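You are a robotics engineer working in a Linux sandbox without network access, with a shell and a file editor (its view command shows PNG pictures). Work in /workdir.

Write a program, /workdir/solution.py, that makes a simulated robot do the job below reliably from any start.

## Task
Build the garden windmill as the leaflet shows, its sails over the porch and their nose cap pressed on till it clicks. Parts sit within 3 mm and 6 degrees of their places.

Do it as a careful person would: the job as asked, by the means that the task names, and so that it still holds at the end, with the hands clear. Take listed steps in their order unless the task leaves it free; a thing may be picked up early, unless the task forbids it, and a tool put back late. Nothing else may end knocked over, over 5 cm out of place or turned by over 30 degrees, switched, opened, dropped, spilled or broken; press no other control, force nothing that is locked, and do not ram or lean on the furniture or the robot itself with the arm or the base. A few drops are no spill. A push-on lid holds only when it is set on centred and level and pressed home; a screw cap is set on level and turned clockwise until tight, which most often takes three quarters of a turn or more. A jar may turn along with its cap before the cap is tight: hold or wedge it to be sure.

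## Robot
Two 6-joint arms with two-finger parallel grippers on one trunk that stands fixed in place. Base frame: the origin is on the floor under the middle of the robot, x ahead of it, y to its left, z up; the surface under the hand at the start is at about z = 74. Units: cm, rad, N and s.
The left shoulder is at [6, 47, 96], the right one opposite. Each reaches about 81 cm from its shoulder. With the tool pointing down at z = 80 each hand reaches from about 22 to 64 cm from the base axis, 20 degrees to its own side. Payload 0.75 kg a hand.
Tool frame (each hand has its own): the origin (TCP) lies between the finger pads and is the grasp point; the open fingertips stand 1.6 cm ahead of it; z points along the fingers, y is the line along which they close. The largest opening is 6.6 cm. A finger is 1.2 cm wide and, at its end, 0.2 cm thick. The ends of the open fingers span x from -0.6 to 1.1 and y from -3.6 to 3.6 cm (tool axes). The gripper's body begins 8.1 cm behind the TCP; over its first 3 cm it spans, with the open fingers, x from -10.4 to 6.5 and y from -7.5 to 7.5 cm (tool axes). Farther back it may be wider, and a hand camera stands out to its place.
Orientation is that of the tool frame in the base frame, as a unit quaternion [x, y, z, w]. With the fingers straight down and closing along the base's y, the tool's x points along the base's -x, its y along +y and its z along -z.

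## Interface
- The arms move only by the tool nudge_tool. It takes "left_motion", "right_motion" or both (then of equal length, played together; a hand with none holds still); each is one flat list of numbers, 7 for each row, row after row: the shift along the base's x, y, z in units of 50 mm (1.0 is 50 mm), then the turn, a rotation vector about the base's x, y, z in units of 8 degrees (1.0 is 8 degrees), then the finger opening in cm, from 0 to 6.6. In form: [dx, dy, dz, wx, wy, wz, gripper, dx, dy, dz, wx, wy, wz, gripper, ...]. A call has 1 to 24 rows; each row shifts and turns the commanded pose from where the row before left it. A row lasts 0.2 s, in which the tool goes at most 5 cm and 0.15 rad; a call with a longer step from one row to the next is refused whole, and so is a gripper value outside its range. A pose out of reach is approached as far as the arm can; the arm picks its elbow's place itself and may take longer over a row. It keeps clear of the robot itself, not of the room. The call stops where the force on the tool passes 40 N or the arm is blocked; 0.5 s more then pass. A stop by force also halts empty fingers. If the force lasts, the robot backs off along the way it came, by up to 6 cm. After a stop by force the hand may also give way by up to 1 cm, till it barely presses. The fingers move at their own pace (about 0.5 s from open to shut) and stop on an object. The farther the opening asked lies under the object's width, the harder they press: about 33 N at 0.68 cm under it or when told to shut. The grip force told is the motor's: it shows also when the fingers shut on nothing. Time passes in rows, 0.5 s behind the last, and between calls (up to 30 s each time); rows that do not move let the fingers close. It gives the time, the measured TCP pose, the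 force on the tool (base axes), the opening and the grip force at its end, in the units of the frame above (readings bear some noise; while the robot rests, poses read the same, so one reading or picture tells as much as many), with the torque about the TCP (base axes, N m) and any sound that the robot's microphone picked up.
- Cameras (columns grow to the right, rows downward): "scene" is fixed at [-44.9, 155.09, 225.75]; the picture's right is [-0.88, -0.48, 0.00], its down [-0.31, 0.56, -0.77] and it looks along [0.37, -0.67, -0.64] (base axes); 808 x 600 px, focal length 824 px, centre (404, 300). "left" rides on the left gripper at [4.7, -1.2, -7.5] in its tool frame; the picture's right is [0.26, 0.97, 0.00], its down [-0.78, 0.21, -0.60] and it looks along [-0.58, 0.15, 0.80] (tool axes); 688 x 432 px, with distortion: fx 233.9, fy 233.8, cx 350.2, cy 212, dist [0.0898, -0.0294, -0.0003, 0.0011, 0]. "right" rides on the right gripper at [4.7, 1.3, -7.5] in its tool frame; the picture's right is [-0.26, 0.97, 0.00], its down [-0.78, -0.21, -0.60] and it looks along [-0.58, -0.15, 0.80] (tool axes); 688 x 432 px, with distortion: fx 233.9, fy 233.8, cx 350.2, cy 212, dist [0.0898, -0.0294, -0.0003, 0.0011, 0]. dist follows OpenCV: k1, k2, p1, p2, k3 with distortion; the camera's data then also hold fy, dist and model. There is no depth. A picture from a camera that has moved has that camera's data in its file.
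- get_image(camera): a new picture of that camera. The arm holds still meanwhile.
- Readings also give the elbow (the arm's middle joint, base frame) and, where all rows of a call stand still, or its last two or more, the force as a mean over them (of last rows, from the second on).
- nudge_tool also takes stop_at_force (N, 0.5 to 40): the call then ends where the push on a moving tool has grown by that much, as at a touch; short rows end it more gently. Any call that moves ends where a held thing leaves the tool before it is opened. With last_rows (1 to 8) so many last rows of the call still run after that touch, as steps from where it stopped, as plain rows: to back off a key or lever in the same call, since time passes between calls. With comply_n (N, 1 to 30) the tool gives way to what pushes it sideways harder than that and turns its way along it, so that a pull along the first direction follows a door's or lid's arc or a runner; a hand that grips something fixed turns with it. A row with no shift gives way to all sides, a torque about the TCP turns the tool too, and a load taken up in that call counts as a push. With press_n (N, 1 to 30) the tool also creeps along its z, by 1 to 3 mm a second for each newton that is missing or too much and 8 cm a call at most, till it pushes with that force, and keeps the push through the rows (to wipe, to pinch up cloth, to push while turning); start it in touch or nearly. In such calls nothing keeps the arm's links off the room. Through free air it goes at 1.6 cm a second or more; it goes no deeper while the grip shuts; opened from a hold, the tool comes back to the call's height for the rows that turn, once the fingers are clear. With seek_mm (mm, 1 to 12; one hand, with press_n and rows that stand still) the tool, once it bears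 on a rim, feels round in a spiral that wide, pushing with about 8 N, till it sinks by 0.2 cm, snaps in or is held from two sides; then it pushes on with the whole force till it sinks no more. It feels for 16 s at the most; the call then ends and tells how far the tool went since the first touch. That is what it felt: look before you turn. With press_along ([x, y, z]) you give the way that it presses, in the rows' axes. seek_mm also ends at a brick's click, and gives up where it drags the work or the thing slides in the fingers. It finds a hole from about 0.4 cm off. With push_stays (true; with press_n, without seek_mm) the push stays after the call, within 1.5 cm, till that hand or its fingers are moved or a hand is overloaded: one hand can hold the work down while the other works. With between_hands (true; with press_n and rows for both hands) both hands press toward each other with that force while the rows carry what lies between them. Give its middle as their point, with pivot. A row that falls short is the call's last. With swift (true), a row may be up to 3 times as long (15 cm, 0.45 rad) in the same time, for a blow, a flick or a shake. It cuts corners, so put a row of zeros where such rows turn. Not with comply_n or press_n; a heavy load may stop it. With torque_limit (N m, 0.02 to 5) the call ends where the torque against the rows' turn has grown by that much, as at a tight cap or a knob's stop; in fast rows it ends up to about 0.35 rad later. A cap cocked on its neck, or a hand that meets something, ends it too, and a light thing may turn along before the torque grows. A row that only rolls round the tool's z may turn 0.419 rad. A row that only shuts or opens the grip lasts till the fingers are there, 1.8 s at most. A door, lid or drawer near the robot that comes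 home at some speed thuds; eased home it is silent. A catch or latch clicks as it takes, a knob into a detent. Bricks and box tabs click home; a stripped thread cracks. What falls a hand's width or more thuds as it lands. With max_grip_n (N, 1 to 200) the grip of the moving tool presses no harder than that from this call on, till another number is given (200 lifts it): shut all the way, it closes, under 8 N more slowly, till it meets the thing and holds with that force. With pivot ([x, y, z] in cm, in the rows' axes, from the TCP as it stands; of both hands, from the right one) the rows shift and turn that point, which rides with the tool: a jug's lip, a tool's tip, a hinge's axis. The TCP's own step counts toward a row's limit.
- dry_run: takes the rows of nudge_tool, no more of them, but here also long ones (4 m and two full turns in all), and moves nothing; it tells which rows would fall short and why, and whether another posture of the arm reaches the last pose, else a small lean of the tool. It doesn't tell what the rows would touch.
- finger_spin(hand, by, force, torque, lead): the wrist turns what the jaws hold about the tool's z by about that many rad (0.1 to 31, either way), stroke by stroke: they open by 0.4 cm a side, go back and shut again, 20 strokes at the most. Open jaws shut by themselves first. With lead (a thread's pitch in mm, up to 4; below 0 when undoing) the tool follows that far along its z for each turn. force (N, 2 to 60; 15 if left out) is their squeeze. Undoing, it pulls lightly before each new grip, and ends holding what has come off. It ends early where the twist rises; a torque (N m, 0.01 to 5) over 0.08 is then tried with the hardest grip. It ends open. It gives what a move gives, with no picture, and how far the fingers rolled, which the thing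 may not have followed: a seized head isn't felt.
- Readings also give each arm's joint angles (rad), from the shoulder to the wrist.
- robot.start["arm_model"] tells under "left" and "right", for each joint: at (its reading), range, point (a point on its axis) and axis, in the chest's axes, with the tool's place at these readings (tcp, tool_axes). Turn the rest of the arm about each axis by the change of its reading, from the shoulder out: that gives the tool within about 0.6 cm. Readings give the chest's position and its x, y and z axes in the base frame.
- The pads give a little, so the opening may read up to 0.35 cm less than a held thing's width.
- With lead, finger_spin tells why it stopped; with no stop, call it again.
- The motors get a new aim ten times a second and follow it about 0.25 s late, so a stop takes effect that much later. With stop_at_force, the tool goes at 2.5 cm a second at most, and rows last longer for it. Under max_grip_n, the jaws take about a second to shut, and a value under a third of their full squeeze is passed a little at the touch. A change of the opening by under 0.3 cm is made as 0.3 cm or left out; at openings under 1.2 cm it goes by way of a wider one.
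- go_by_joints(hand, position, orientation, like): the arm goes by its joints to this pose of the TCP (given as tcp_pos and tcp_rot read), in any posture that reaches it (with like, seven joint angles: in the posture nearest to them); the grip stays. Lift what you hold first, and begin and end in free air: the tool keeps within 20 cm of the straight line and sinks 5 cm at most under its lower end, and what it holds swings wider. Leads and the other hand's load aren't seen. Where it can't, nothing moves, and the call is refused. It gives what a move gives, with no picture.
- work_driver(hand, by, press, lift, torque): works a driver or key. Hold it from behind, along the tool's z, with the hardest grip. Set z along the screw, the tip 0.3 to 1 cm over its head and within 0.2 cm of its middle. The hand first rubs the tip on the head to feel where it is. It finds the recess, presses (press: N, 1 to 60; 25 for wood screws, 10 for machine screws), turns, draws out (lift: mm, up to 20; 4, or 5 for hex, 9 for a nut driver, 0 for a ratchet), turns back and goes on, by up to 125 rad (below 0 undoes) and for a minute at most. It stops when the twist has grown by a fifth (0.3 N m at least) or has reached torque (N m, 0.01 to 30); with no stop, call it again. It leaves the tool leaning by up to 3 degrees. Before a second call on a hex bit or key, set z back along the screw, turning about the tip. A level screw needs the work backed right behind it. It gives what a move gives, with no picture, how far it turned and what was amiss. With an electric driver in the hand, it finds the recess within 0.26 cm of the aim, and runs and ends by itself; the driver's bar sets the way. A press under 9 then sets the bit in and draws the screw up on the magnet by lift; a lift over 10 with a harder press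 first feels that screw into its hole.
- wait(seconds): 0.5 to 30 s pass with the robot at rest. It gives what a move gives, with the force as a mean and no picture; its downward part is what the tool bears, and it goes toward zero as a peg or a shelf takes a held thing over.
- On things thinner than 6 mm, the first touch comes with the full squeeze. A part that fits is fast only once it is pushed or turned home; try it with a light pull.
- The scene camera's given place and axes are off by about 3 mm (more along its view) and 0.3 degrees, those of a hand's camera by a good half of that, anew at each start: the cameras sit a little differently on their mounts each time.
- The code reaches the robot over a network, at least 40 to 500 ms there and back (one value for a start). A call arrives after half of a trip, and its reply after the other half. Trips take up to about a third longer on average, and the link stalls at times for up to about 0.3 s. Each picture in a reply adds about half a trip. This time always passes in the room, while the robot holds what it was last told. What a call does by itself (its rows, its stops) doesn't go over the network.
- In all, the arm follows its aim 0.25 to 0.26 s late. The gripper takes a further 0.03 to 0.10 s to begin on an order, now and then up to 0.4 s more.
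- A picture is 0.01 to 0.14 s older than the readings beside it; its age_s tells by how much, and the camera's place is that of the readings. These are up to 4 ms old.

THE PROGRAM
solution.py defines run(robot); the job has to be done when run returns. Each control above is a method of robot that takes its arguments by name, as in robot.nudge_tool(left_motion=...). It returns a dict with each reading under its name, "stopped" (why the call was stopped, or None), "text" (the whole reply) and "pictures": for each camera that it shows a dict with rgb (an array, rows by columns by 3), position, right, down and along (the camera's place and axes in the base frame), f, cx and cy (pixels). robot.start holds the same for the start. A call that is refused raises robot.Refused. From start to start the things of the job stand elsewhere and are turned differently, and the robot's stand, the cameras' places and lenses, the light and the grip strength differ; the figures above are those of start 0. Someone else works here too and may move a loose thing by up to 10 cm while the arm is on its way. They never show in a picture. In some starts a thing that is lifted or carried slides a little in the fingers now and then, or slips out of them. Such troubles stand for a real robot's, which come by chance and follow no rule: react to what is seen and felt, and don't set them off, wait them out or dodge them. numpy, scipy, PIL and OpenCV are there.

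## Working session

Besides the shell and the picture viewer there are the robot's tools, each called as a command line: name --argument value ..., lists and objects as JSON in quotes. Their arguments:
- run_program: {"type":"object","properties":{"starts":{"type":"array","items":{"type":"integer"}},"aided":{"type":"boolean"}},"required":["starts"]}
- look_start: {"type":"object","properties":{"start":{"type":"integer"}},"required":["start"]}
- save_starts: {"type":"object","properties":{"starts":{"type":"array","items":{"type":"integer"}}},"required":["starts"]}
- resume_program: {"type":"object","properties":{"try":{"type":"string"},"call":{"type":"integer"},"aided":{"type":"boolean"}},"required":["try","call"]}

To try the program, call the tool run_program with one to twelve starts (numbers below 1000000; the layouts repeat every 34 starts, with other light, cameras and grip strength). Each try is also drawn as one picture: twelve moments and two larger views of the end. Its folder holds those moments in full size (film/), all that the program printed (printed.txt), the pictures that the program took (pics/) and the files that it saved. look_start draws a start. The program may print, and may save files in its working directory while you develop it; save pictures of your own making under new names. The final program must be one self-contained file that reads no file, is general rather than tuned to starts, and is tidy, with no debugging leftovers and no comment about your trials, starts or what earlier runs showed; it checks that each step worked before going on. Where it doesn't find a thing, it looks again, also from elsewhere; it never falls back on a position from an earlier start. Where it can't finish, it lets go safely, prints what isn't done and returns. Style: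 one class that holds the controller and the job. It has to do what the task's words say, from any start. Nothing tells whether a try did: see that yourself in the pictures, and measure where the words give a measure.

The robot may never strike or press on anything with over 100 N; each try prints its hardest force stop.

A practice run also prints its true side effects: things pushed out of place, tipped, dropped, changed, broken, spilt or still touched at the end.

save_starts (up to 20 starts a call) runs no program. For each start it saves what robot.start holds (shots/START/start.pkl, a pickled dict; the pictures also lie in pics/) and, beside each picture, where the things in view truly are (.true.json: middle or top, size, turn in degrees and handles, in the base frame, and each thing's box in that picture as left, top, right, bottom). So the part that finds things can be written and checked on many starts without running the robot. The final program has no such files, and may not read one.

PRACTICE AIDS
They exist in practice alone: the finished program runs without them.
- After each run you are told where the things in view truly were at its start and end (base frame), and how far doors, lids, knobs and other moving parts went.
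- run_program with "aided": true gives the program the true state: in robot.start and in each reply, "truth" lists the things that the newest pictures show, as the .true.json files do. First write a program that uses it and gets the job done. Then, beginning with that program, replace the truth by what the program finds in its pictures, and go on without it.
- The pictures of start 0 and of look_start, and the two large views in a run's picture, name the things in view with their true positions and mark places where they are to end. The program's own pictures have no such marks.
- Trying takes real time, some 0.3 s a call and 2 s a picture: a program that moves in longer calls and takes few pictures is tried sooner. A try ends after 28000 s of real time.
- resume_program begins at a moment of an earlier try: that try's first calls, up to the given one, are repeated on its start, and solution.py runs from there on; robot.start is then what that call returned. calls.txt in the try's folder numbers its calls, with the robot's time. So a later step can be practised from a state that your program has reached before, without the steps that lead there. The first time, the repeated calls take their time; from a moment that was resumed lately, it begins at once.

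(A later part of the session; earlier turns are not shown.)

```bash
cd /workdir; cat src/d_vision.py
```

```text
# ---------------------------------------------------------------- pictures

SIGHTS = np.array([(np.sin(lean) * np.cos(a), np.sin(lean) * np.sin(a), np.cos(lean))
                   for lean, count in ((0, 1), (22 * DEG, 8), (42 * DEG, 12), (60 * DEG, 16))
                   for a in np.arange(count) * 2 * np.pi / count])


def tones(rgb):
    """Brightness and two colour differences, scaled for finding edges."""
    r, g, b = rgb[..., 0], rgb[..., 1], rgb[..., 2]
    total = r + g + b + 60
    return np.stack([total / 520, 3.5 * (r - g) / total, 1.6 * (r + g - 2 * b) / total], -1)


def plain_tones(rgb):
    """Like tones, but blur mixes these evenly, so that edges stay where they are."""
    return (rgb / np.float32(255)) ** 1.4 @ np.array([(1, 3, 1.5), (1, -3, 1.5), (1, 0, -3)], np.float32)


def project(view, points):
    return points[..., :2] / np.maximum(points[..., 2:], 1e-3) * view.f + view.centre


def rays_of(view, pixels):
    return np.c_[(pixels - view.centre) / view.f, np.ones(len(pixels))]


def on_level(view, pixels, height):
    """Where the rays through these pixels meet a level plane."""
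    rays, eye = rays_of(view, pixels) @ view.pose[:3, :3].T, place_of(view.pose)
    return eye + rays * ((height - eye[Z]) / np.minimum(rays[:, Z], -1e-3))[:, None]


def find_table(views):
    """The pose of the table top: that at which wood gives way to something else all along its rim."""
    grid = np.stack(np.meshgrid(np.arange(0.0, 120), np.arange(-100.0, 101), [TABLE]), -1)[:, :, 0]
    wood, seen = 0, np.float32(0.01)
    for view in views:
        pixels = project(view, apply(inv(view.pose), grid))
        wood, seen = wood + lookup(np.sqrt(view.wood) * view.free, pixels), seen + lookup(view.free, pixels)
    wood = np.where(seen > 1, wood / seen, np.nan)
    rim = np.array([(x, y, 0) for t in np.linspace(-0.97, 0.97, 40) for side in (1, -1) for x, y in ((side, t), (t, side))])
    best = np.array([58.0, 0, 0])
    for step in (1.5, 0.4):
        stances = best + step * np.mgrid[-12:13, -18:19, -15:16].reshape(3, -1).T * (1, 1, DEG)
        inner, outer = (lookup(wood, (apply(standing(stances), rim * TABLE_HALF + by * np.trunc(rim)) - grid[0, 0])[..., :2])
                        for by in (-step - 0.3, step + 0.3))
        best = stances[np.nansum(inner - outer, 1).argmax()]
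    return standing(best)


def ahead(points):
    """Whether points lie where the table roughly is."""
    return (points[..., X] > 19) & (points[..., X] < 88) & (np.abs(points[..., Y]) < 68)


def lookup(image, pixels):
    flat = np.clip(pixels, -9, 9999).astype(np.float32).reshape(len(pixels), -1, 2)
    return cv2.remap(image, flat, None, cv2.INTER_LINEAR).reshape(pixels.shape[:-1] + image.shape[2:])


def blank_out(view, mask, corners, margin):
    """Strikes a convex solid, given in the camera's axes, from a mask."""
    front, back = corners[corners[:, Z] >= 0.3], corners[corners[:, Z] < 0.3][:, None]
    if len(front):
        cut = back + (front - back) * ((0.3 - back[..., Z]) / (front[:, Z] - back[..., Z]))[..., None]
        hull = cv2.convexHull(project(view, np.vstack([front, cut.reshape(-1, 3)])).round().astype(np.int32))
        cv2.fillConvexPoly(mask, hull, 0)
        cv2.polylines(mask, [hull], True, 0, 2 * margin + 1)


def camera_pose(picture):
    pose = move(*picture["position"])
    pose[:3, :3] = Rotation.from_matrix(np.array([picture[k] for k in ("right", "down", "along")]).T).as_matrix()
    return pose


def develop(picture):
    """A picture without lens distortion, with its tones and its light as judged by the table top."""
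    f, centre = picture["f"], np.array([picture["cx"], picture["cy"]])
    lens, ideal = (np.array([[f, 0, centre[0]], [0, fy, centre[1]], [0, 0, 1]]) for fy in (picture.get("fy", f), f))
    inner = np.pad(np.ones(np.subtract(picture["rgb"].shape[:2], 8), np.uint8), 4)
    rgb, free = (cv2.undistort(image, lens, np.array(picture.get("dist", np.zeros(5))), None, ideal)
                 for image in (np.asarray(picture["rgb"], np.uint8), inner))
    view = Bag(rgb=rgb, f=f, centre=centre, pose=camera_pose(picture), free=free * inner, light=np.ones(3),
               tone=tones(cv2.GaussianBlur(rgb.astype(np.float32), (0, 0), 0.6)),
               plain=cv2.GaussianBlur(plain_tones(rgb), (0, 0), 0.6))
    pixels = np.argwhere(free[::8, ::8])[:, ::-1] * 8
    wood = rgb[pixels[:, 1], pixels[:, 0]].astype(float)
    wood = wood[ahead(on_level(view, pixels, TABLE)) & (wood[:, 0] > 90) & (wood[:, 1] > 1.1 * wood[:, 2])]
    if len(wood) > 30:
        view.light = np.percentile(wood, 55, axis=0) / PAINTS["table"]
    view.wood = likeness(view, view.tone, np.array(PAINTS["table"]), np.float32(1))
    return view


def cast(bodies, rays):
    """Depth, paint, normal and body number where each ray first meets a (solids, pose) of the list."""
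    hit = Bag(depth=np.full(len(rays), np.inf), paint=np.zeros((len(rays), 3)) + PAINTS["table"],
              normal=np.zeros((len(rays), 3)), body=np.full(len(rays), -1))
    for number, (solids, pose) in enumerate(bodies):
        eye, along = place_of(inv(pose)), rays @ pose[:3, :3] + 1e-12
        a, b = (solids.low - eye) / along, (solids.high - eye) / along
        near = np.flatnonzero(np.minimum(a, b).max(1).clip(0) < np.minimum(np.maximum(a, b).min(1), hit.depth))
        if not len(near):
            continue
        slope = solids.planes[:, :3] @ along[near].T + 1e-12
        reach = -(solids.planes[:, :3] @ eye + solids.planes[:, 3])[:, None] / slope
        entries = np.where(slope < 0, reach, -np.inf)
        entry = np.maximum.reduceat(entries, solids.first)
        leave = np.minimum.reduceat(np.where(slope > 0, reach, np.inf), solids.first)
        entry[(entry >= leave) | (entry <= 0)] = np.inf
        solid, depth = entry.argmin(0), entry.min(0)
        face = ((entries == depth) & (solids.owner[:, None] == solid)).argmax(0)
        first = depth < hit.depth[near]
        near = near[first]
        hit.depth[near], hit.paint[near], hit.body[near] = depth[first], solids.paints[face[first]], number
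        hit.normal[near] = solids.planes[face[first], :3] @ pose[:3, :3].T
    return hit


def shaded(hit, up):
    """The colours of a cast under light from above, and how much each surface faces that light."""
    facing = np.where(hit.body < 0, 1, np.clip(hit.normal @ up, -0.2, 1))
    lit = np.maximum(facing, facing * (2 - facing))
    return hit.paint * (SIDE_LIGHT + (1 - SIDE_LIGHT) * lit[:, None]), facing


def likeness(view, seen, colours, facing):
    """From 0 to 1: how well the tones seen agree with these colours in the picture's light."""
    due = tones(np.minimum(colours * view.light, 255)).astype(np.float32)
    slack = (0.32 - 0.14 * facing).astype(np.float32)
    miss = (np.log((seen[..., 0] + 1e-3) / due[..., 0]) / slack) ** 2
    miss += ((seen[..., 1] - due[..., 1]) / (0.06 + 0.25 * np.abs(due[..., 1] - 0.24))) ** 2
    miss += ((seen[..., 2] - due[..., 2]) / (0.07 + 0.15 * np.abs(due[..., 2] - 0.47))) ** 2
    return 1 / (1 + 0.25 * miss) ** 2


def gloss_likeness(view, seen, colours, facing):
    """Like likeness, for paint, whose tops may be pale with glare."""
    glare = 85 * (facing > 0.9)[..., None]
    return np.maximum(likeness(view, seen, colours, facing), 0.6 * likeness(view, seen, colours + glare, facing))


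def templates(thing, rest=np.eye(4)):
    """For each line of sight, points on and around a thing that rests so.

    A row holds the point, the thing's colour there or next to it, how much that surface faces the light,
    whether the point is on the thing, and whether it bears the key paint.
    """
    key = rest.round(2).tobytes()
    if key not in thing.templates:
        corners, rows, random = apply(rest, thing.corners), [], np.random.default_rng(0)
        middle = (corners.min(0) + corners.max(0)) / 2
        for sight in SIGHTS:
            eye = move(*(middle + (30 + thing.radius) * sight)) @ spin(Z, np.arctan2(sight[Y], sight[X]))
            eye = eye @ spin(Y, np.arccos(sight[Z]) + np.pi)
            flat = project(Bag(f=1, centre=0), apply(inv(eye), corners))
            step = np.sqrt(np.ptp(flat, axis=0).prod()) / 36
            halo = round(0.012 / step) + 1
            grid = np.stack(np.meshgrid(*(np.arange(low - 2 * halo * step, high + 2 * halo * step, step)
                                          for low, high in zip(flat.min(0), flat.max(0))), [1.0]), -1)
            hit = cast([(thing, inv(eye) @ rest)], grid.reshape(-1, 3))
            away, nearest = distance_transform_edt(hit.body.reshape(grid.shape[:2]) < 0, return_indices=True)
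            away, nearest = away.ravel(), np.ravel_multi_index(nearest, away.shape).ravel()
            used = np.flatnonzero((away == 0) | ((away > halo) & (away <= 2 * halo)))
            colours, facing = shaded(hit, eye[Z, :3])
            _, group, sizes = np.unique(hit.paint[used] @ (1, 1e3, 1e6) + 0.5 * (facing[used] > 0.5),
                                        return_inverse=True, return_counts=True)
            share = np.cumsum(sizes[np.sort(group)] ** -0.5)
            order = np.lexsort((random.random(len(used)), group))
            drawn = used[order[np.searchsorted(share, (np.arange(120) + 0.5) / 120 * share[-1])]]
            source = nearest[drawn]
            rows.append(np.c_[apply(eye, grid.reshape(-1, 3)[drawn] * hit.depth[source, None]), colours[source],
                              facing[source], away[drawn] == 0, (hit.paint[drawn] == PAINTS[thing.key]).all(1)])
        thing.templates[key] = np.array(rows, np.float32)
    return thing.templates[key]


def match(view, template, poses, stride=1):
    """How much a picture speaks for a thing at each pose; what it doesn't show counts nothing."""
    poses = inv(view.pose) @ poses
    toward_eye = -np.einsum("nij,ni->nj", poses[:, :3, :3], place_of(poses)) - template[0, :, :3].mean(0)
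    rows = template[(toward_eye @ SIGHTS.T).argmax(1), ::stride]
    pixels = project(view, apply(poses.astype(np.float32), rows[..., :3]))
    like = gloss_likeness(view, lookup(view.tone, pixels), rows[..., 3:6], rows[..., 6])
    ground = lookup(view.ground, pixels)
    vote = 0.6 * (like - ground - 0.02) / (like + ground + 0.02) + 0.4 * (like - ground)
    return (np.where(rows[..., 7] > 0, vote, -np.maximum(vote, 0)) * lookup(view.unclaimed, pixels)).mean(1)


def search(views, thing, rest, random, allowed):
    """The likeliest poses of a thing on the table by its colours, each with the pictures that show it best."""
    template = templates(thing, rest)
    marks = template[template[..., 8 if template[..., 8].any() else 7] > 0]
    typical = marks[marks[:, 6].argsort()[[len(marks) // 3, len(marks) * 5 // 6]]]
    seeds, scores = [np.zeros((0, 3))], [np.zeros(0)]
    for view in views:
        like = np.maximum(*(gloss_likeness(view, view.tone[::2, ::2], mark[3:6], mark[6]) for mark in typical))
        like = (like - view.ground[::2, ::2]) * view.unclaimed[::2, ::2]
        pixels = np.argwhere(like > 0.1)[:, ::-1] * 2
        pixels = pixels[allowed(on_level(view, pixels, TABLE + marks[:, Z].mean()))]
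        if not len(pixels):
            continue
        _, cell, crowd = np.unique(pixels // 24 @ (1, 99), return_inverse=True, return_counts=True)
        chance = like[pixels[:, 1] // 2, pixels[:, 0] // 2].astype(float) ** 2 / np.sqrt(crowd[cell])
        count = min(8 * len(pixels), 800 + 3000 // len(views))
        pixels = pixels[random.choice(len(pixels), count, p=chance / chance.sum())]
        mark, yaw = marks[random.integers(len(marks), size=count), None, :3], random.uniform(-np.pi, np.pi, count)
        places = on_level(view, pixels, TABLE + mark[:, 0, Z]) - apply(spin(Z, yaw), mark)[:, 0]
        seeds.append(np.c_[places[:, :2], yaw])
        scores.append(np.where(allowed(places), match(view, template, standing(seeds[-1]), 3), -1))
    seeds = np.vstack(seeds)[np.argsort(-np.concatenate(scores))]
    spread = np.array([0.5 + 0.15 * thing.radius, 0.5 + 0.15 * thing.radius, 0.12 + 1 / thing.radius])

    def shown(view, spot):
        return lookup(view.unclaimed, project(view, apply(inv(view.pose) @ standing(spot), template[0, :, :3]))).mean()

    while len(seeds):
        near = length(seeds[:, :2] - seeds[0, :2]) < 2 + 0.6 * thing.radius
        spots, seeds = seeds[near][:6], seeds[~near]
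        nearest = sorted(views, key=lambda view: -shown(view, spots[0]) / length(place_of(view.pose - standing(spots[0]))))[:3]
        for scale in (1, 0.8, 0.6, 0.4, 0.3, 0.2, 0.12, 0.07):
            tries = np.repeat(spots[:max(1, round(6 * scale))], 20, axis=0)
            tries[1:] += random.normal(size=tries[1:].shape) * spread * scale
            tries = np.vstack([tries, spots[0] + np.outer(np.arange(1, 8), (0, 0, np.pi / 4))])
            score = sum(match(view, template, standing(tries)) for view in nearest)
            spots = tries[np.argsort(-score)]
        yield Bag(score=score.max() / (0.3 + sum(shown(view, spots[0]) for view in nearest)), pose=standing(spots[0]) @ rest,
                  views=[view for view in nearest if shown(view, spots[0]) > 0.25])


def all_pixels(rows, columns):
    return np.argwhere(np.ones((rows, columns)))[:, ::-1]


def as_expected(view, bodies):
    """From 0 to 1 at each pixel: how well the picture agrees with these (solids, pose) on the table."""
    tone = view.tone[::2, ::2]
    hit = cast([(solids, inv(view.pose) @ pose) for solids, pose in bodies], rays_of(view, 2 * all_pixels(*tone.shape[:2])))
    like = gloss_likeness(view, tone.reshape(-1, 3), *shaded(hit, view.pose[Z, :3]))
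    return cv2.resize(like.reshape(tone.shape[:2]), view.free.shape[::-1])


def relief(obstacles, point):
    """The heights of the table and of what stands on it round a point, as a picture from far above."""
    chart = Bag(pose=move(*point[:2], 1000) @ spin(X, np.pi), f=3000, centre=np.array([90, 90]))
    hit = cast([(solids, inv(chart.pose) @ pose) for solids, pose in obstacles], rays_of(chart, all_pixels(180, 180)))
    chart.heights = np.maximum(1000 - hit.depth, TABLE).reshape(180, 180).astype(np.float32)
    return chart


def sunk_in(chart, thing, poses):
    """How deep a thing at each pose is sunk into a relief, but for a few points that may be at an opening."""
    points = apply(poses, thing.bulk.points)
    return np.percentile(lookup(chart.heights, project(chart, apply(inv(chart.pose), points))) - points[..., Z], 96, axis=-1)


def tumbled(thing, poses, chart, scale, random):
    """The poses stirred at random, then put at heights at which the thing may lie on that relief."""
    poses = poses @ twist(random.normal(size=(len(poses), 6)) * scale * (2, 2, 1, 0.3, 0.3, 0.3))
    poses = poses[poses[:, Z, Z] > 0.75]
    sunk = sunk_in(chart, thing, poses)
    return shifted(poses, np.outer(sunk - np.clip(sunk, -1.6, 0.2), UP))


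def search_fallen(views, thing, last, chart, random):
    """A likely pose, by its colours, of a thing that has fallen from `last` onto a relief."""
    poses = np.array([upright(*place_of(last), yaw_of(last))] * 10)
    for scale in np.geomspace(1, 0.05, 10):
        poses = tumbled(thing, np.repeat(poses, 30, axis=0), chart, scale, random)
        score = sum(match(view, templates(thing), poses) for view in views)
        poses = poses[np.argsort(0.01 * length(place_of(poses - last)[:, :2]) - score)[:10]]
    return poses[0]


def visible_edges(view, bodies, most=900):
    """The edges of the first body that should show, with the change of tone due across each.

    Across the outline of a near body any change will do, since the hands' shadows and the background are not known.
    """
    thing, pose = bodies[0]
    points, tangents = apply(pose, thing.points), thing.tangents @ pose[:3, :3].T
    flat = points[:, :2] / np.maximum(points[:, 2:], 1e-3)
    along = tangents[:, :2] - flat * tangents[:, 2:]
    span = length(along) * 0.16 * view.f / np.maximum(points[:, Z], 1e-3)
    span *= (points[:, Z] > 2) & (lookup(view.free, project(view, points)) > 0)
    pitch = max(2.5, span.sum() / most)
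    used = np.flatnonzero(np.diff(np.cumsum(span) // pitch, prepend=0))
    used = used[cast(bodies, np.c_[flat[used], np.ones(len(used))]).depth > 0.998 * points[used, Z] - 0.03]
    points, flat, along = points[used], flat[used], unit(along[used])
    normals = np.c_[-along[:, 1], along[:, 0]]
    beside = np.vstack([flat + pixels / view.f * normals for pixels in (-1.5, -0.05, 0.05, 1.5)])
    hit = cast(bodies, np.c_[beside, np.ones(len(beside))])
    due = np.split(tones(np.minimum(shaded(hit, view.pose[Z, :3])[0] * view.light, 270)), 4)
    paint, normal, body = (np.split(values, 4) for values in (hit.paint, hit.normal, hit.body))
    step = (due[3] + due[2] - due[1] - due[0]) / 2
    smooth = (paint[1] == paint[2]).all(1) & ((normal[1] * normal[2]).sum(1) > 0.85)
    outline = (body[1] != body[2]) & (body[0] != body[3]) & (length(points) < 29)
    shows = (((due[3] - due[0]) * (due[2] - due[1])).sum(1) > 0.005) & ~smooth | outline
    points, normals, step, outline = points[shows], normals[shows], step[shows], outline[shows]
    slope = np.c_[normals, -(normals * flat[shows]).sum(1)] * view.f / points[:, 2:] @ pose[:3, :3]
    return Bag(pixels=project(view, points), normals=normals, step=step, level=(due[1] + due[2])[shows, 0] / 2,
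               anyhow=np.maximum(outline, 0.15 * (np.minimum(body[1], body[2])[shows] < 0)),
               due=np.clip(np.square(step).sum(1) / 0.05, 0.4 * outline, 1),
               shadowed=np.interp(length(points), (13, 20), (0.7, 0.2)), motion=np.c_[slope, np.cross(apply(inv(pose), points), slope)])


def changes_across(image, edges, reach):
    """The pixels at each half step across each edge, and how much the image changes there."""
    line = edges.pixels[:, None] + np.arange(-reach - 1, reach + 1.1, 0.5)[:, None] * edges.normals[:, None]
    along = edges.normals[:, None, ::-1] * (1, -1)
    profile = sum(lookup(image, line + side * along) for side in (-0.7, 0.7)) / 2
    return line[:, 2:-2], profile[:, 4:] - profile[:, :-4]


def edge_strength(view, edges, reach):
    """From 0 to 1 at each half pixel across each edge: how much the picture shows that edge there."""
    line, change = changes_across(view.tone, edges, reach)
    change[..., 0] *= np.clip(edges.level[:, None] / (lookup(view.tone, line)[..., 0] + 1e-3), 1, 2)
    size, hue = length(change), edges.step[:, None, 1:]
    agreement = np.clip((change * unit(edges.step)[:, None]).sum(-1) / (size + 1e-6), 0, 1) ** 2
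    by_hue = np.clip(((change[..., 1:] * hue).sum(-1) + 0.01) / (0.4 * np.square(hue).sum(-1) + 0.01), 0, 1)
    size *= np.maximum(np.maximum(agreement, by_hue * edges.shadowed[:, None]), edges.anyhow[:, None])
    size *= lookup(view.free, line)
    return size ** 2 / (size ** 2 + (0.04 + 0.18 * length(edges.step))[:, None] ** 2)


def rough_fit(view, edges, spread, random):
    """The twist, drawn from this covariance, that lays most edges on edges of the picture."""
    root = np.linalg.cholesky(spread + 1e-12 * np.eye(6))
    motion = edges.motion @ root
    scatter = np.percentile(length(motion), 80)
    reach = int(min(3.5 * scatter + 2, 36))
    some = slice(None, None, len(motion) // 130 + 1)
    strength = edge_strength(view, Bag(**{key: value[some] for key, value in vars(edges).items()}), reach)
    best, scale, rows = np.zeros((1, 6)), 1.3, np.arange(len(strength))
    while scale * scatter > 0.4:
        blurred = cv2.GaussianBlur(strength, (0, 1), max(0.6 * scale * scatter, 0.5))
        tries = np.vstack([best, best[random.integers(len(best), size=400)] + scale * random.normal(size=(400, 6))])
        columns = np.clip(np.rint(2 * (tries @ motion[some].T + reach)), 0, 4 * reach).astype(int)
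        score = blurred[rows, columns].mean(1) * np.exp(-0.006 * np.square(tries).sum(1))
        best, scale = tries[np.argsort(-score)[:6]], 0.6 * scale
    return root @ best[0]


def fine_fit(view, edges, spread, drift):
    """Robust least squares on the edges near by, for a body that has gone `drift` from its prior.

    Gives the further twist, what the picture alone tells of it, and the share of edges found.
    The seventh unknown is how far bright surfaces bleed over dark ones.
    """
    strength, size = edge_strength(view, edges, 3), length(changes_across(view.plain, edges, 3)[1])
    a, b, c = size[:, :-2], size[:, 1:-1], size[:, 2:]
    peak = (b > a) & (b >= c)
    offsets = np.arange(-2.5, 2.6, 0.5) + 0.25 * (c - a) / np.maximum(2 * b - a - c, 1e-6) * peak
    motion = np.c_[edges.motion, np.tanh(2 * edges.step[:, 0])]
    prior = np.zeros((7, 7))
    prior[:6, :6], prior[6, 6] = inv(spread + 1e-10 * np.eye(6)), 1 / 0.15 ** 2
    step, rows = np.zeros(7), np.arange(len(motion))
    for width in (2.0, 1.4, 1.0, 0.8, 0.8):
        weights = peak * strength[:, 1:-1] / (1 + ((offsets - (motion @ step)[:, None]) / width) ** 2) ** 2
        chosen = weights.argmax(1)
        weighted = motion.T * weights[rows, chosen] * 1.5
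        information, pull = weighted @ motion, weighted @ offsets[rows, chosen]
        step = np.linalg.solve(information + prior, pull - prior[:, :6] @ drift)
    seen = weights.max(1)
    share = information[:6, 6] / (information[6, 6] + prior[6, 6])
    return Bag(step=step[:6], information=information[:6, :6] - np.outer(share, information[6, :6]),
               pull=pull[:6] - share * pull[6], weights=seen, quality=seen.sum() / np.maximum(seen, edges.due).sum(),
               pixels=edges.pixels + offsets[rows, chosen, None] * edges.normals)


def fit_body(view, bodies, spread, random):
    """Fits the first body to the picture; None if too little of it shows."""
    (thing, pose), drift = bodies[0], np.zeros(6)
    edges = visible_edges(view, bodies)
    for turn in range(5):
        if len(edges.pixels) < 10:
            return None
        if turn == 0 and np.einsum("ij,jk,ik->i", edges.motion, spread, edges.motion).mean() > 1:
            step = rough_fit(view, edges, spread, random)
        else:
            fit = fine_fit(view, edges, spread, drift)
            step = fit.step
            if turn == 4 or np.abs(edges.motion @ step).max() < 1.2:
                fit.pull, fit.step = fit.pull + fit.information @ drift, drift + step
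                return fit
        drift = drift + step
        edges = visible_edges(view, [(thing, pose @ twist(drift))] + bodies[1:])


def support(fit):
    """How well a picture bears a fit out: the edges it accounts for, each counted once, times its quality."""
    crowd = np.exp(-np.square(fit.pixels[:, None] - fit.pixels).sum(-1) / 8) @ fit.weights
    return fit.quality * (fit.weights ** 2 / (crowd + 1e-6)).sum()


def far_fit(view, bodies, noise, upset, least, random):
    """The move of the first body, by up to several times an upset, that accounts for clearly more edges, or None."""
    (thing, pose), (spread, axes), found = bodies[0], upset, None
    for step in random.normal(size=(60, 6)) * spread * (3, 3, 3, 2, 2, 2):
        jump = axes @ twist(step) @ inv(axes)
        root = adjoint(inv(jump) @ axes) * spread
        fit = fit_body(view, [(thing, pose @ jump)] + bodies[1:], noise + root @ root.T, random)
        if fit and fit.quality > 0.35 and support(fit) > least:
            least, found = support(fit), jump @ twist(fit.step)
    return found


def edge_credit(view, bodies):
    """How many of the first body's edges show in the picture, less a share of those that should."""
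    edges = visible_edges(view, bodies, np.inf)
    return (edge_strength(view, edges, 1).max(1) - 0.4 * edges.due).sum() if len(edges.due) else 0


def mismatches(view, scenes, region):
    """How badly each of several scenes, drawn over a part of the picture and lit face by face as that is, agrees with it."""
    outside = np.ones_like(view.free)
    blank_out(view, outside, region, 3)
    x, y, width, height = cv2.boundingRect((view.free > outside).astype(np.uint8))
    if width * height < 30:
        return np.zeros(len(scenes))
    stride = int(np.sqrt(width * height) / 110) + 1
    window = np.s_[y:y + height:stride, x:x + width:stride]
    used, seen = (view.free > outside)[window], view.tone[window]
    rays, misses = rays_of(view, np.mgrid[window][::-1].reshape(2, -1).T), []
    for bodies in scenes:
        hit = cast(bodies, rays)
        colours = np.minimum(shaded(hit, view.pose[Z, :3])[0].reshape(seen.shape) * view.light, 255)
        faces = np.unique((hit.normal.round(2) @ (1, 1e3, 1e6))[used.ravel()], return_inverse=True)[1]
        for due, real in zip(np.moveaxis(colours, -1, 0), view.rgb[window][used].T):
            due[used] *= np.clip((np.bincount(faces, real) + 500) / (np.bincount(faces, due[used]) + 500), 0.5, 1.4)[faces]
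        real, due = (cv2.GaussianBlur(image.mean(2) * used + 1, (0, 0), 14 / stride) for image in (view.rgb[window], colours))
        colours *= (real / due)[..., None]
        miss = np.square(seen - tones(cv2.GaussianBlur(colours, (0, 0), 1.0 / stride))).sum(-1)
        misses.append(stride ** 2 * (miss / (miss + 0.3))[used].sum() - 8 * edge_credit(view, bodies))
    return np.array(misses)
```

```bash
cd /workdir; python dev/show.py 052_180 2 1 - 828r 828 839r 839; cat dev/lib.py; sed -n 1,228p src/b_models.py | grep -n "shaft" 
```

```text
import os
os.environ.setdefault('OPENBLAS_NUM_THREADS','1')
import glob,pickle,time,sys,json
exec(compile(''.join(open(f).read() for f in sorted(glob.glob(os.environ.get('SRC','/workdir/src')+'/*.py'))),'/workdir/tmp/all.py','exec'))
open('/workdir/tmp/all.py','w').write(''.join(open(f).read() for f in sorted(glob.glob(os.environ.get('SRC','/workdir/src')+'/*.py'))))
np.set_printoptions(precision=2,suppress=True,linewidth=200)
def sdir(s): return glob.glob(f'/workdir/runs/01[567]_start{s}')[0]
def sheet(ims,cols,size,name='/workdir/tmp/a.png'):
    out=[]
    for im in ims:
        s=min(size[0]/im.shape[1],size[1]/im.shape[0]); im=cv2.resize(im,None,fx=s,fy=s,interpolation=cv2.INTER_AREA)
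        out.append(cv2.copyMakeBorder(im,0,max(0,size[1]-im.shape[0]),0,max(0,size[0]-im.shape[1]),0)[:size[1],:size[0]])
    while len(out)%cols: out.append(np.zeros_like(out[0]))
    cv2.imwrite(name,np.vstack([np.hstack(out[i:i+cols]) for i in range(0,len(out),cols)]))
def draw(rgb,pts,box=None,scale=2,label=''):
    """pts: list of (pixels, weights)"""
    if box is None: box=np.array([0,0,rgb.shape[1],rgb.shape[0]])
    box=np.array(box)
    im=cv2.resize(rgb[box[1]:box[3],box[0]:box[2],::-1],None,fx=scale,fy=scale,interpolation=cv2.INTER_CUBIC)
    for uv,w in pts:
        for i,p in enumerate((uv-box[:2]+.5)*scale-.5):
            cv2.circle(im,tuple(int(round(v*16)) for v in p),16,(255,255,0) if w is None or w[i]>0.25 else (255,0,255),-1,cv2.LINE_AA,4)
    cv2.putText(im,label,(4,18),0,.6,(0,255,0),2)
    return im
TRUE={'windmill foot':'foot','porch':'porch','stage deck':'deck','white railing':'railing','large thatched storey':'large','medium thatched storey':'medium','small thatched storey':'small','green cap floor':'floor','windshaft':'shaft','cap roof':'roof','cream sail pair':'cream','red sail pair':'red','red finial':'finial','yellow nose cap':'nose','nose cap':'nose'}
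class Fake:
    def __init__(s,n):
        s.start=pickle.load(open(f'/workdir/shots/{n}/start.pkl','rb')); s.k={'left':0,'right':0}; s.n=n; s.truth={}
    def get_image(s,camera):
        r=pickle.load(open(f'{sdir(s.n)}/{camera}{s.k[camera]}.pkl','rb')); s.k[camera]+=1
        for t in r['truth']:
            s.truth[TRUE.get(t['name'],t['name'])]=upright(*t['centre'][:2],t['foot_top_z'][0],t['yaw']*DEG)
            if t['name'] not in TRUE: s.other=t
        return r
def overlay(w,v,scale=2,box=None,label='',names=None):
    pts=[]; v.pose=w.camera(v.hand,v.joints)
    for n in names or w.parts:
        e=visible_edges(v,w.scene_of(v,n))
        if len(e.pixels)>3: pts.append((e.pixels,edge_strength(v,e,1).max(1)))
    return draw(v.rgb,pts,box,scale,label)
def state(run,call=None):
    d='/workdir/runs/'+run.replace('_','_start'); f=d+'/state%04d.pkl'%call if call else sorted(glob.glob(d+'/state*.pkl'))[-1]
    w=Windmill.__new__(Windmill); n,d=pickle.load(open(f,'rb')); vars(w).update(d)
    w.failures = getattr(w, 'failures', [])
    for a in w.arms.values(): a.push = np.resize(a.push, 6)
    for n, p in w.parts.items():
        if hasattr(p, 'seated'): p.seat = 'SEATS' if p.seated else 'HOLDERS' if p.on in FIXTURES else None; del p.seated
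        p.model, p.seat = MODELS[n], p.seat and (SEATS[p.seat[1]] if isinstance(p.seat, tuple) else globals()[p.seat][n])
    return w
def why(w,st,show=10):
    names=[next((n for n,m in MODELS.items() if m.bulk is o[0]),'?') for o in st.obstacles]
    for i in np.argsort(st.table.ravel())[:show]:
        h,k,g=np.unravel_index(i,st.table.shape); G=st.thing.grips[g]; hand=HANDS[h]
        if np.isinf(st.table[h,k,g]): break
        Q=w.joints_for(hand,drawn_back(st.tools[k,g],st.out,np.array([0,.4,1])[:,None]*STAND_OFF))
        c={n:w.clearance(hand,Q,hand_balls(G.opening),o,True).min() for n,o in [('-',[]),('self',[(st.thing.bulk,st.poses[k])])]+[(n,[o]) for n,o in zip(names,st.obstacles)]}
        n=min(c,key=c.get); print(hand,k,'w',G.width,'tilt',round(np.arcsin(G.pose[Z,X])/DEG),'cost %.2f'%st.table[h,k,g],n,round(c[n],2),Q[0])
def saved(f):
    """a view and a stand-in belief from a saved look"""
    if '/' not in f: r,c=f.rsplit('_',1); f='/workdir/runs/%s/v%04d.pkl'%(r.replace('_','_start'),int(c))
    d=pickle.load(open(f,'rb')); rgb=np.ascontiguousarray(cv2.imread(f[:-3]+'jpg')[...,::-1])
    v=Bag(rgb=rgb,f=d['f'],centre=d['centre'],pose=d['pose'],light=d['light'],hand=d['hand'],free=cv2.imdecode(d['free'],0),arm=d['arm'],parts=d['parts'],q={n:q for n,_,q in d['pts']},
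          tone=tones(cv2.GaussianBlur(rgb.astype(np.float32),(0,0),0.6)),plain=cv2.GaussianBlur(plain_tones(rgb),(0,0),0.6))
    v.whole=cv2.erode((rgb.max(2)>0).astype(np.uint8),np.ones((9,9)),borderValue=0)
    v.jaws=[(JAW,inv(v.arm.mount)@np.diag([1,s,1,1])@move(y=v.arm.width/2)) for s in (1,-1)]
    v.wood=likeness(v,v.tone,np.array(PAINTS['table']),np.float32(1))
    w=Windmill.__new__(Windmill); w.parts={n:Bag(model=MODELS[n],pose=p,hand=None) for n,p in d['parts'].items()}; w.random=np.random.default_rng(0)
    return w,v
def grips(w,st):
  for k in range(min(len(st.poses),4)):
    print(k,place_of(st.poses[k]),*[[(G.width,round(np.arcsin(G.pose[Z,X])/DEG)) for g,G in enumerate(st.thing.grips) if np.isfinite(st.table[h,k,g]) and w.has_room(st,h,k,g)][:12] for h in (0,1)])
def st0(run):
    d='/workdir/runs/'+run.replace('_','_start'); f=sorted(glob.glob(d+'/state*.pkl'))[0]
    w=Windmill.__new__(Windmill); n,d=pickle.load(open(f,'rb')); vars(w).update(d)
    for n, p in w.parts.items(): p.model, p.seat = MODELS[n], p.seat and (SEATS[p.seat[1]] if isinstance(p.seat, tuple) else globals()[p.seat][n])
    return w
def topmap(w,scale=5,label=''):
    im=np.full((int(80*scale),int(150*scale),3),255,np.uint8)
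    px=lambda p:np.c_[(75-p[:,1])*scale,(92-p[:,0])*scale].astype(np.int32)
    cv2.polylines(im,[px(apply(w.table,np.array([(1,1,0),(1,-1,0),(-1,-1,0),(-1,1,0)])*TABLE_HALF))],True,(0,0,0))
    cv2.line(im,(0,int((92-17.8)*scale)),(im.shape[1],int((92-17.8)*scale)),(255,0,0))
    for n in sorted(w.parts,key=lambda n:w.pose_of(n)[2,3]):
        for c,_ in MODELS[n].bulk.shapes:
            h=cv2.convexHull(px(apply(w.pose_of(n),c))); cv2.fillConvexPoly(im,h,[min(255,v)*.9 for v in PAINTS[MODELS[n].key][::-1]]); cv2.polylines(im,[h],True,(0,0,0))
    cv2.putText(im,label,(4,18),0,.6,(0,0,255),2)
    return im
def rawpic(run,call):
    d='/workdir/runs/'+run.replace('_','_start'); jp=sorted(glob.glob(d+'/v*.jpg')); js=[f for f in sorted(glob.glob(d+'/pics/*.json'),key=lambda f:int(f.split('/')[-1].split('_')[0])) if 'true' not in f and not f.split('/')[-1].startswith('000')]
    f=js[jp.index(d+'/v%04d.jpg'%call)]; p=json.load(open(f)); p['rgb']=cv2.imread(f[:-4]+'png')[...,::-1].copy(); return f.split('_')[-1][:-5],p
def feed(w,run,call):
    hand,p=rawpic(run,call); w.robot=Bag(get_image=lambda camera:dict(pictures={hand:p})); return hand
def resume(run,call):
    """belief as after the look at this call (means only)"""
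    d='/workdir/runs/'+run.replace('_','_start'); w=state(run,max(int(f[-8:-4]) for f in glob.glob(d+'/state*') if int(f[-8:-4])<=call))
    for f in sorted(glob.glob(d+'/v*.pkl')):
        if call-30<int(f[-8:-4])<=call:
            v=pickle.load(open(f,'rb'))
            for n,p in v['parts'].items(): w.parts[n].pose=p
            for k in ('base','offsets','mount','sway','joints','width'): setattr(w.arms[v['hand']],k,getattr(v['arm'],k))
    return w
160:def shaft_model():
211:    small=storey_model(6.8, 4.0, 1.0), floor=floor_model(), shaft=shaft_model(), roof=roof_model(),
```

View /workdir/tmp/a.png

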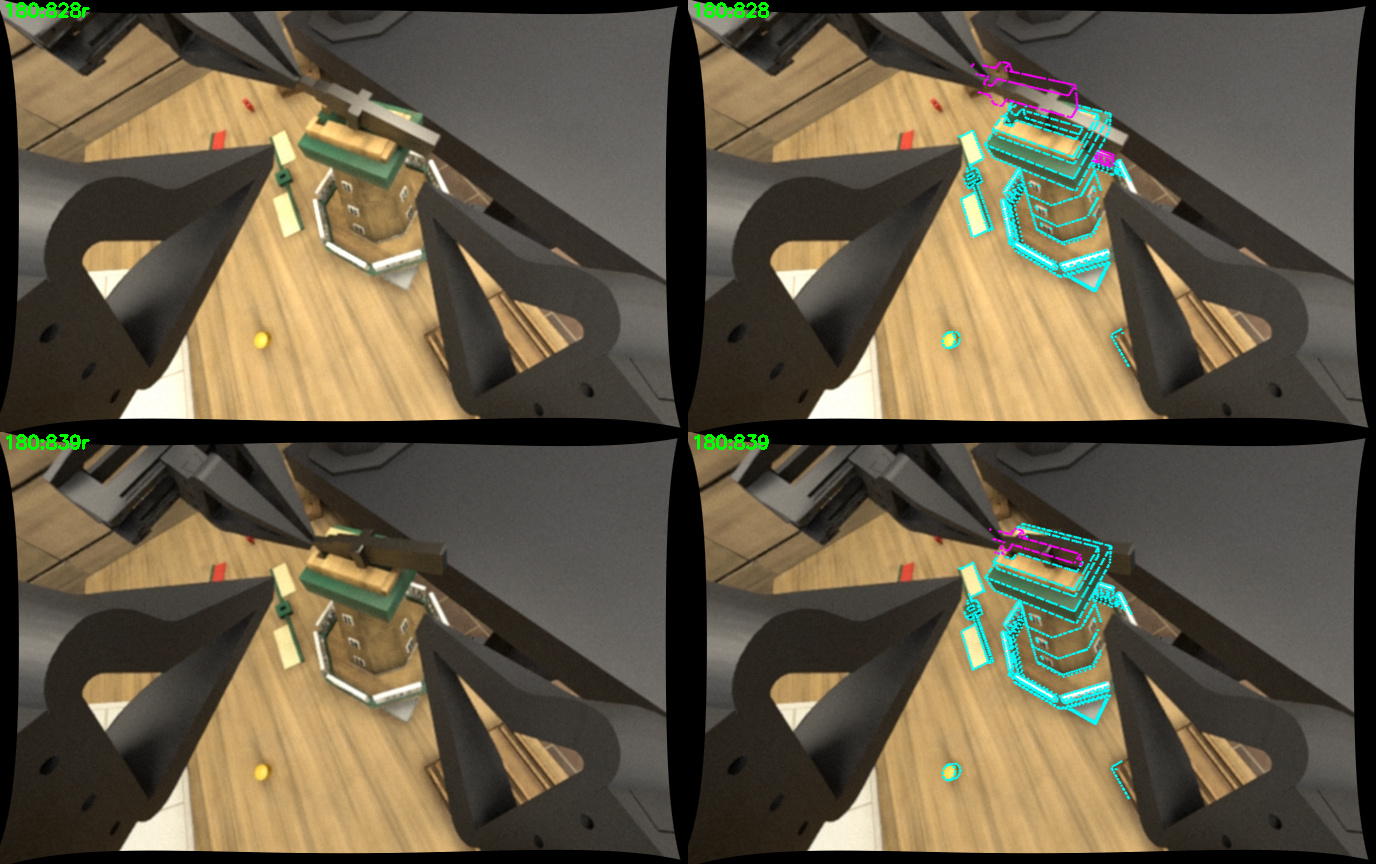

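```bash
cd /workdir; cat dev/debug.py; sed -n 818,826p runs/052_start180/calls.txt | cut -c1-250; grep -n "^82[0-4] " runs/052_start180/log.txt | cut -c1-260; cat src/c_arm.py
```

```text
# ---- dev harness
import pickle, time, os, traceback
np.set_printoptions(precision=2, suppress=True, linewidth=220)
class Counted:
    def __init__(s, r, n=0): s.r, s.n, s.start, s.Refused, s.last = r, n, r.start, r.Refused, r.start
    truth = (); watch = ()
    def __getattr__(s, k):
        def f(**kw):
            s.n += 1
            out = getattr(s.r, k)(**kw)
            if k != 'get_image': s.last = out
            elif 'truth' in out: s.truth = out['truth']
            for l in out['text'].split('\n'):
                if k != 'get_image' and not l.startswith(('time', 'left_', 'right_', 'chest', 'left joints', 'right joints', 'stops so far')): log('NOTE', l[:160])
            return out
        return f
LOG = open('log.txt', 'w'); R = None
def log(*a):
    print(R.n if R else 0, *[('%.2f' % x if isinstance(x, float) else x) for x in a], file=LOG, flush=True)
Windmill.trace = lambda s, *a: (a[0] != 'cand' or R.n > 40) and log(*a)
_look, _snap = Windmill.look, Windmill.snap
def look(w, hand, *a, **k):
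    v = _look(w, hand, *a, **k); v.pose = w.camera(hand)
    pts = [(n, visible_edges(v, w.scene_of(v, n)).pixels.astype(np.float32), f.quality) for n, f in v.fits.items() if f]
    pickle.dump(dict(pts=pts, pose=v.pose, f=v.f, centre=v.centre, light=v.light, hand=hand, arm=Bag(**{**vars(w.arms[hand]),'view':None}), free=cv2.imencode('.png', v.free)[1],
                     parts={n: w.pose_of(n) for n in w.parts}), open('v%04d.pkl' % R.n, 'wb'))
    log('  look', hand, ' '.join('%s:%d' % (n[:3] + n[8:], f.quality * 100) for n, f in v.fits.items() if f))
    for n in R.watch:
        if n in w.parts and R.truth:
            m = w.parts[n].model; c = apply(w.pose_of(n), [(m.low + m.high) / 2])[0]; t = min(R.truth, key=lambda t: length(t['centre'] - c))
            if length(t['centre'] - c) < 2.5: log('    true', t['name'][-8:], t['centre'], t['yaw'], t['tilt'], t['foot_top_z'], 'err', c - t['centre'])
    return v
def snap(w, hand):
    v = _snap(w, hand); cv2.imwrite('v%04d.jpg' % R.n, v.rgb[..., ::-1], [cv2.IMWRITE_JPEG_QUALITY, 95, cv2.IMWRITE_JPEG_SAMPLING_FACTOR, cv2.IMWRITE_JPEG_SAMPLING_FACTOR_444]); return v
Windmill.look, Windmill.snap = look, snap
_edge = Windmill.edge_to; EDGE = open('edge.txt', 'w')
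def edge(w, hand, joints, *a):
    arm = w.arms[hand]; start, before = arm.joints.copy(), arm.aim.copy(); out = _edge(w, hand, joints, *a)
    print(R.n, hand, (arm.load or 'none').split()[0], traceback.extract_stack()[-2].name, *['%.5f' % x for x in np.r_[start, joints, arm.joints, before, arm.aim, R.last[hand + '_wrist_force'], R.last[hand + '_moment']]], file=EDGE, flush=True); return out
Windmill.edge_to = edge
_drive = Windmill.drive; PUSH = open('push.txt', 'w')
def drive(w, **aims):
    try: return _drive(w, **aims)
    finally:
        for h in aims:
            a = w.arms[h]
            if a.push.any(): print(R.n, h, *['%.4f' % x for x in np.r_[a.joints, np.array(aims[h])[-1], a.push, R.last[h + '_wrist_force'], R.last[h + '_moment']]], file=PUSH, flush=True)
Windmill.drive = drive
def save(w, tag):
    d = {k: v for k, v in vars(w).items() if k != 'robot' and not callable(v)}
    d['parts'] = {n: Bag(**{**vars(p), 'model': None, 'seat': p.seat and next((('SEATS', k) for k in SEATS if SEATS[k] is p.seat), 'HOLDERS')}) for n, p in w.parts.items()}
    pickle.dump((R.n, d), open('state%04d.pkl' % R.n, 'wb')); log('=====', tag, 'cpu', round(time.process_time()))
def begin(robot, resume=None):
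    global R
    R = Counted(robot)
    if not resume or 'arm_model' in robot.start and robot.start.get('time', 1) == 0: return Windmill(R)
    if isinstance(resume, list):
        def miss(f):
            arms = pickle.load(open(f, 'rb'))[1]['arms']
            if 'left_tcp_pos' in robot.start: return sum(length(place_of(SHOULDERS[h] @ joint_frames(arms[h].joints)[-1]) - robot.start[h + '_tcp_pos']) for h in HANDS)
            return sum(length(place_of(SHOULDERS[h] @ joint_frames(arms[h].joints)[-1] @ arms[h].told_mount) - p['position']) for h, p in robot.start['pictures'].items() if h in HANDS)
        resume = min(['/workdir/runs/%s_start%s/state%04d.pkl' % (*r.split('_')[:2], int(r.split('_')[2])) for r in resume], key=miss)
    R.which = int(resume.split('_start')[1].split('/')[0])
    w = Windmill.__new__(Windmill); R.n, d = pickle.load(open(resume, 'rb')); vars(w).update(d); w.robot = R
    w.failures = getattr(w, 'failures', [])
    for a in w.arms.values(): a.push = np.resize(a.push, 6)
    for n, p in w.parts.items():
        if hasattr(p, 'seated'): p.seat = 'SEATS' if p.seated else 'HOLDERS' if p.on in FIXTURES else None; del p.seated
        p.model, p.seat = MODELS[n], p.seat and (SEATS[p.seat[1]] if isinstance(p.seat, tuple) else globals()[p.seat][n])
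    return w
818 1071.0 s nudge_tool
819 1071.8 s go_by_joints
820 1071.9 s get_image
821 1073.0 s nudge_tool
822 1075.0 s nudge_tool
823 1075.1 s get_image
824 1081.8 s nudge_tool
825 1083.4 s nudge_tool
826 1083.5 s get_image
623:820   look right blo:76 sha:27 roo:77
624:820 at grip [-0.01 -0.01  0.01  0.    0.   -0.  ]
625:823   look right blo:61 roo:74 cre:83 sha:6
626:823 held 0.59 [ 0.04 -0.   -0.03 -0.   -0.    0.  ]
# ---------------------------------------------------------------- the arm

SHOULDERS = dict(left=move(6, 47, 96), right=move(6, -47, 96))
JOINT_SIGNS = dict(left=np.array([-1, 1, 1, -1, 1, -1]), right=np.ones(6))
JOINT_AXES = (Z, Y, Y, Z, Y, Z)
LINKS = (move(), move(), move(5.955, 0, 30), move(z=30), move(), move(z=19.97))
JOINT_LOW = np.array([-2.0, -0.9, 0.45, -2.95, 0.28, -2.95])
JOINT_HIGH = np.array([2.0, 1.22, 2.75, 2.95, 2.0, 2.95])
REACH = 60.0
STIFFNESS = np.array([175, 400, 330, 57, 150, 12.7]) * 100
RUN_UP = np.array([4, 8, 10, 10, 10, 10]) / 1000
PARKED = np.array([0.0, -0.45, 1.9, 0.0, 1.2, 0.0])
PLATFORM = solid_set([(box(-25, 17.9, -62, 62, 76.8, 84.1), "iron"), (box(-99, -8, -30, 30, 84, 199), "iron")]
                     + [(box(-2, 14, y - 8, y + 8, 83, 101), "iron") for y in (47, -47)], 50)


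def joint_frames(joints):
    """The frame behind each joint, from the shoulder; the last is the tool's."""
    frames = [np.eye(4)]
    for j in range(6):
        frames.append(frames[-1] @ LINKS[j] @ spin(JOINT_AXES[j], joints[..., j]))
    return frames[1:]


def solve_joints(pose):
    """Joint angles for tool poses given from the shoulder; out of reach, the arm comes out straight."""
    x, y, z = np.moveaxis(place_of(pose) - 19.97 * pose[..., :3, Z], -1, 0)
    upper, crook = np.hypot(5.955, 30), np.arctan2(5.955, 30)
    bend = np.arccos(np.clip((x * x + y * y + z * z - upper ** 2 - 900) / (60 * upper), -1, 1))
    waist = np.arctan2(y, x)
    lift = np.arctan2(np.hypot(x, y), z) - np.arctan2(30 * np.sin(bend), upper + 30 * np.cos(bend)) - crook
    wrist = spin(Y, -lift - bend - crook) @ spin(Z, -waist) @ pose
    return np.stack([waist, lift, bend + crook, np.arctan2(wrist[..., Y, Z], wrist[..., X, Z]),
                     np.arccos(np.clip(wrist[..., Z, Z], -1, 1)), np.arctan2(wrist[..., Z, Y], -wrist[..., Z, X])], -1)


def joint_motion(joints, axes):
    """How each joint moves axes that ride with the tool and are given from the shoulder."""
    return np.transpose([adjoint(inv(axes) @ frame)[:, 3 + axis] for frame, axis in zip(joint_frames(joints), JOINT_AXES)])


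def tool_steps(track):
    """The shifts and turns of the tool from each posture to the next."""
    poses = joint_frames(track)[-1]
    turns = Rotation.from_matrix(poses[1:, :3, :3] @ np.swapaxes(poses[:-1, :3, :3], 1, 2))
    return np.diff(place_of(poses), axis=0), turns.as_rotvec()


def strides(track, shift, turn):
    """How many steps of at most this shift and turn it takes from each posture to the next."""
    shifts, turns = tool_steps(track)
    return np.max([length(shifts) / shift, length(turns) / turn, np.abs(np.diff(track, axis=0)).max(1) / turn], axis=0)


def resample(track, marks, wanted):
    return np.transpose([np.interp(wanted, marks, column) for column in np.transpose(track)])


def joint_room(joints):
    """How far the joint nearest to an end of its working range is from it."""
    return np.minimum(joints - JOINT_LOW, JOINT_HIGH - joints).min(-1)


def aims_for(joints, ways, push):
    """The aims that bring the joints there against gravity and friction, the pads bearing with a force and moment.

    Each joint comes the way given; a way of 0 leaves it at rest.
    """
    frames = joint_frames(joints)
    elbow, wrist, pads = place_of(frames[2]), place_of(frames[3]), place_of(frames[5] @ PAD)
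    hand = place_of(frames[5] @ move(-1.5, 0, -10.5)) - wrist
    weight = 0.081 * elbow + 0.119 * wrist + 0.074 * hand
    shoulder, roll, pitch = ((np.cross(lever, -UP) * frames[j][..., :3, JOINT_AXES[j]]).sum(-1)
                             for j, lever in ((1, weight), (3, 0.074 * hand), (4, 0.074 * hand)))
    sag = np.stack(np.broadcast_arrays(0, 3 + 2.95 * shoulder, 6.5, 9 * roll, 6 * pitch, 0), -1)
    play = np.stack(np.broadcast_arrays(3.2, 10.3 + 1.5 * shoulder, 8.5, 4, 4, 4), -1)
    torques = np.stack([((np.cross(pads - place_of(frame), push[:3]) + push[3:]) * frame[..., :3, axis]).sum(-1)
                        for frame, axis in zip(frames, JOINT_AXES)], -1)
    return joints + (ways * play - sag) / 1000 + torques / STIFFNESS


FINGER = np.array([(x, 0.11 * (1.4 - z) + outer * thickness, z) for outer in (0, 1) for x, z, thickness in (
    (-0.1, 1.55, 0.25), (0.92, 1.55, 0.25), (2.3, -5.2, 2.1), (-2.6, -5.2, 2.1))])
KNUCKLE = prism([(1.9, -3.6), (2.8, -4.8), (2.8, -5.5), (2.2, -7.3), (-2.2, -7.3), (-2.7, -5.3)], 0.65, 3.0)
JAW = solid_set([(FINGER + np.sign(FINGER - (0.4, 0, 0)) * (0.08, 0, 0.08), "hole"), (KNUCKLE, "hole")], 50)
FINGER_POINTS = np.vstack([FINGER, solid_set([(FINGER, "iron")], 0.7).points, KNUCKLE,
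                           np.linspace(FINGER[4:6].mean(0), FINGER[6:].mean(0), 8)])
HAND_BALLS = np.array(
    [(0, y, -9.9, 2.0) for y in (-5.8, -3, 0, 3, 5.8)] + [(5.0, y, -8.6, 1.7) for y in (-1.2, 1.2)]
    + [(3, 0, -10.5, 2.2), (-4.5, 0, -12.5, 2.6)] + [(-8, y, z, 2.7) for y in (-1, 1) for z in (-10.6, -13)]
    + [(x, y, -8.9, 0.9) for x in (-0.9, 0.9) for y in (-6.8, 6.8)] + [(-3, 0, -9.7, 1.8)]
    + [(0, 0, z, 3.6) for z in (-13, -16.5, -20)])
FOREARM_BALLS = np.array([(0, 0, z, 3.6) for z in np.arange(-30, 0, 4.3)])


def jaw_points(points, opening):
    return np.vstack([(points + (0, opening / 2, 0)) * (1, side, 1) for side in (1, -1)])


def hand_balls(opening, spare=0):
    """Centres and radii of balls that stand for the gripper and a margin round it, in the tool's axes."""
    fingers = jaw_points(FINGER_POINTS, opening)
    return np.vstack([np.c_[fingers, (0.06 + 0.02 * spare) * (1.55 - fingers[:, Z])], HAND_BALLS + (0, 0, 0, 0.5 + 0.15 * spare)])


def finger_balls(opening):
    """A few balls that enclose the fingers."""
    return np.array([(0, side * (opening / 2 + y), z, radius) for side in (1, -1)
                     for y, z, radius in ((0.2, 0.6, 1.2), (0.8, -2, 2), (1.6, -5.5, 2.9))])


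def drawn_back(tools, out, distance):
    """Tool poses moved midway between this direction and their own way back."""
    return shifted(tools, distance * unit(unit(out) - tools[..., :3, Z]))


def drag_way(here, there):
    """The first few stances by which the foot is dragged toward another.

    In a turn on the spot its friction would twist the jaws open, so it is kept sliding to and fro while it turns.
    """
    change = stance_change(here, there)
    count = int(max(length(change[:2]) / 3.5, abs(change[2]) / 0.13)) + 1
    sway = np.sqrt(max(0, (18 * change[2]) ** 2 - length(change[:2]) ** 2)) / count / 2
    shares, sides = (np.arange(count) + 0.5) / count, (-1.0) ** np.arange(count)
    between = np.outer(shares, change) + np.outer(sides, sway * unit(np.cross(change + 0.01, UP)))
    return here + np.vstack([0 * change, between, change])[:8]


def fits_in(offsets, blur):
    """The chance that a part goes into its opening when it is this far off."""
    return (0.5 - 0.5 * np.tanh((np.abs(offsets) - 0.07) / blur)).prod(-1)


def load_balls(thing, pose):
    points = np.vstack([thing.bulk.corners, thing.bulk.points])
    points = np.vstack([points, thing.middle + (points[::3] - thing.middle) * (0.5, 0.5, 1)])
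    return np.c_[apply(pose, points), np.zeros(len(points))]


def gaps(centres, radii, obstacles, far=3.0):
    """For each set of balls, how near it comes to a (solids, pose) of the list; at most `far`."""
    gap = np.full(len(centres), far)
    low, high = centres - (radii + far)[:, None], centres + (radii + far)[:, None]
    lowest, highest = low.min(1), high.max(1)
    for solids, pose in obstacles:
        corners = apply(pose, solids.corners)
        sets = np.flatnonzero(((highest > corners.min(0)) & (lowest < corners.max(0))).all(-1))
        rows, balls = np.nonzero(((high[sets] > corners.min(0)) & (low[sets] < corners.max(0))).all(-1))
        if len(rows):
            np.minimum.at(gap, sets[rows], distance_to(solids, apply(inv(pose), centres[sets[rows], balls])) - radii[balls])
    return gap
```

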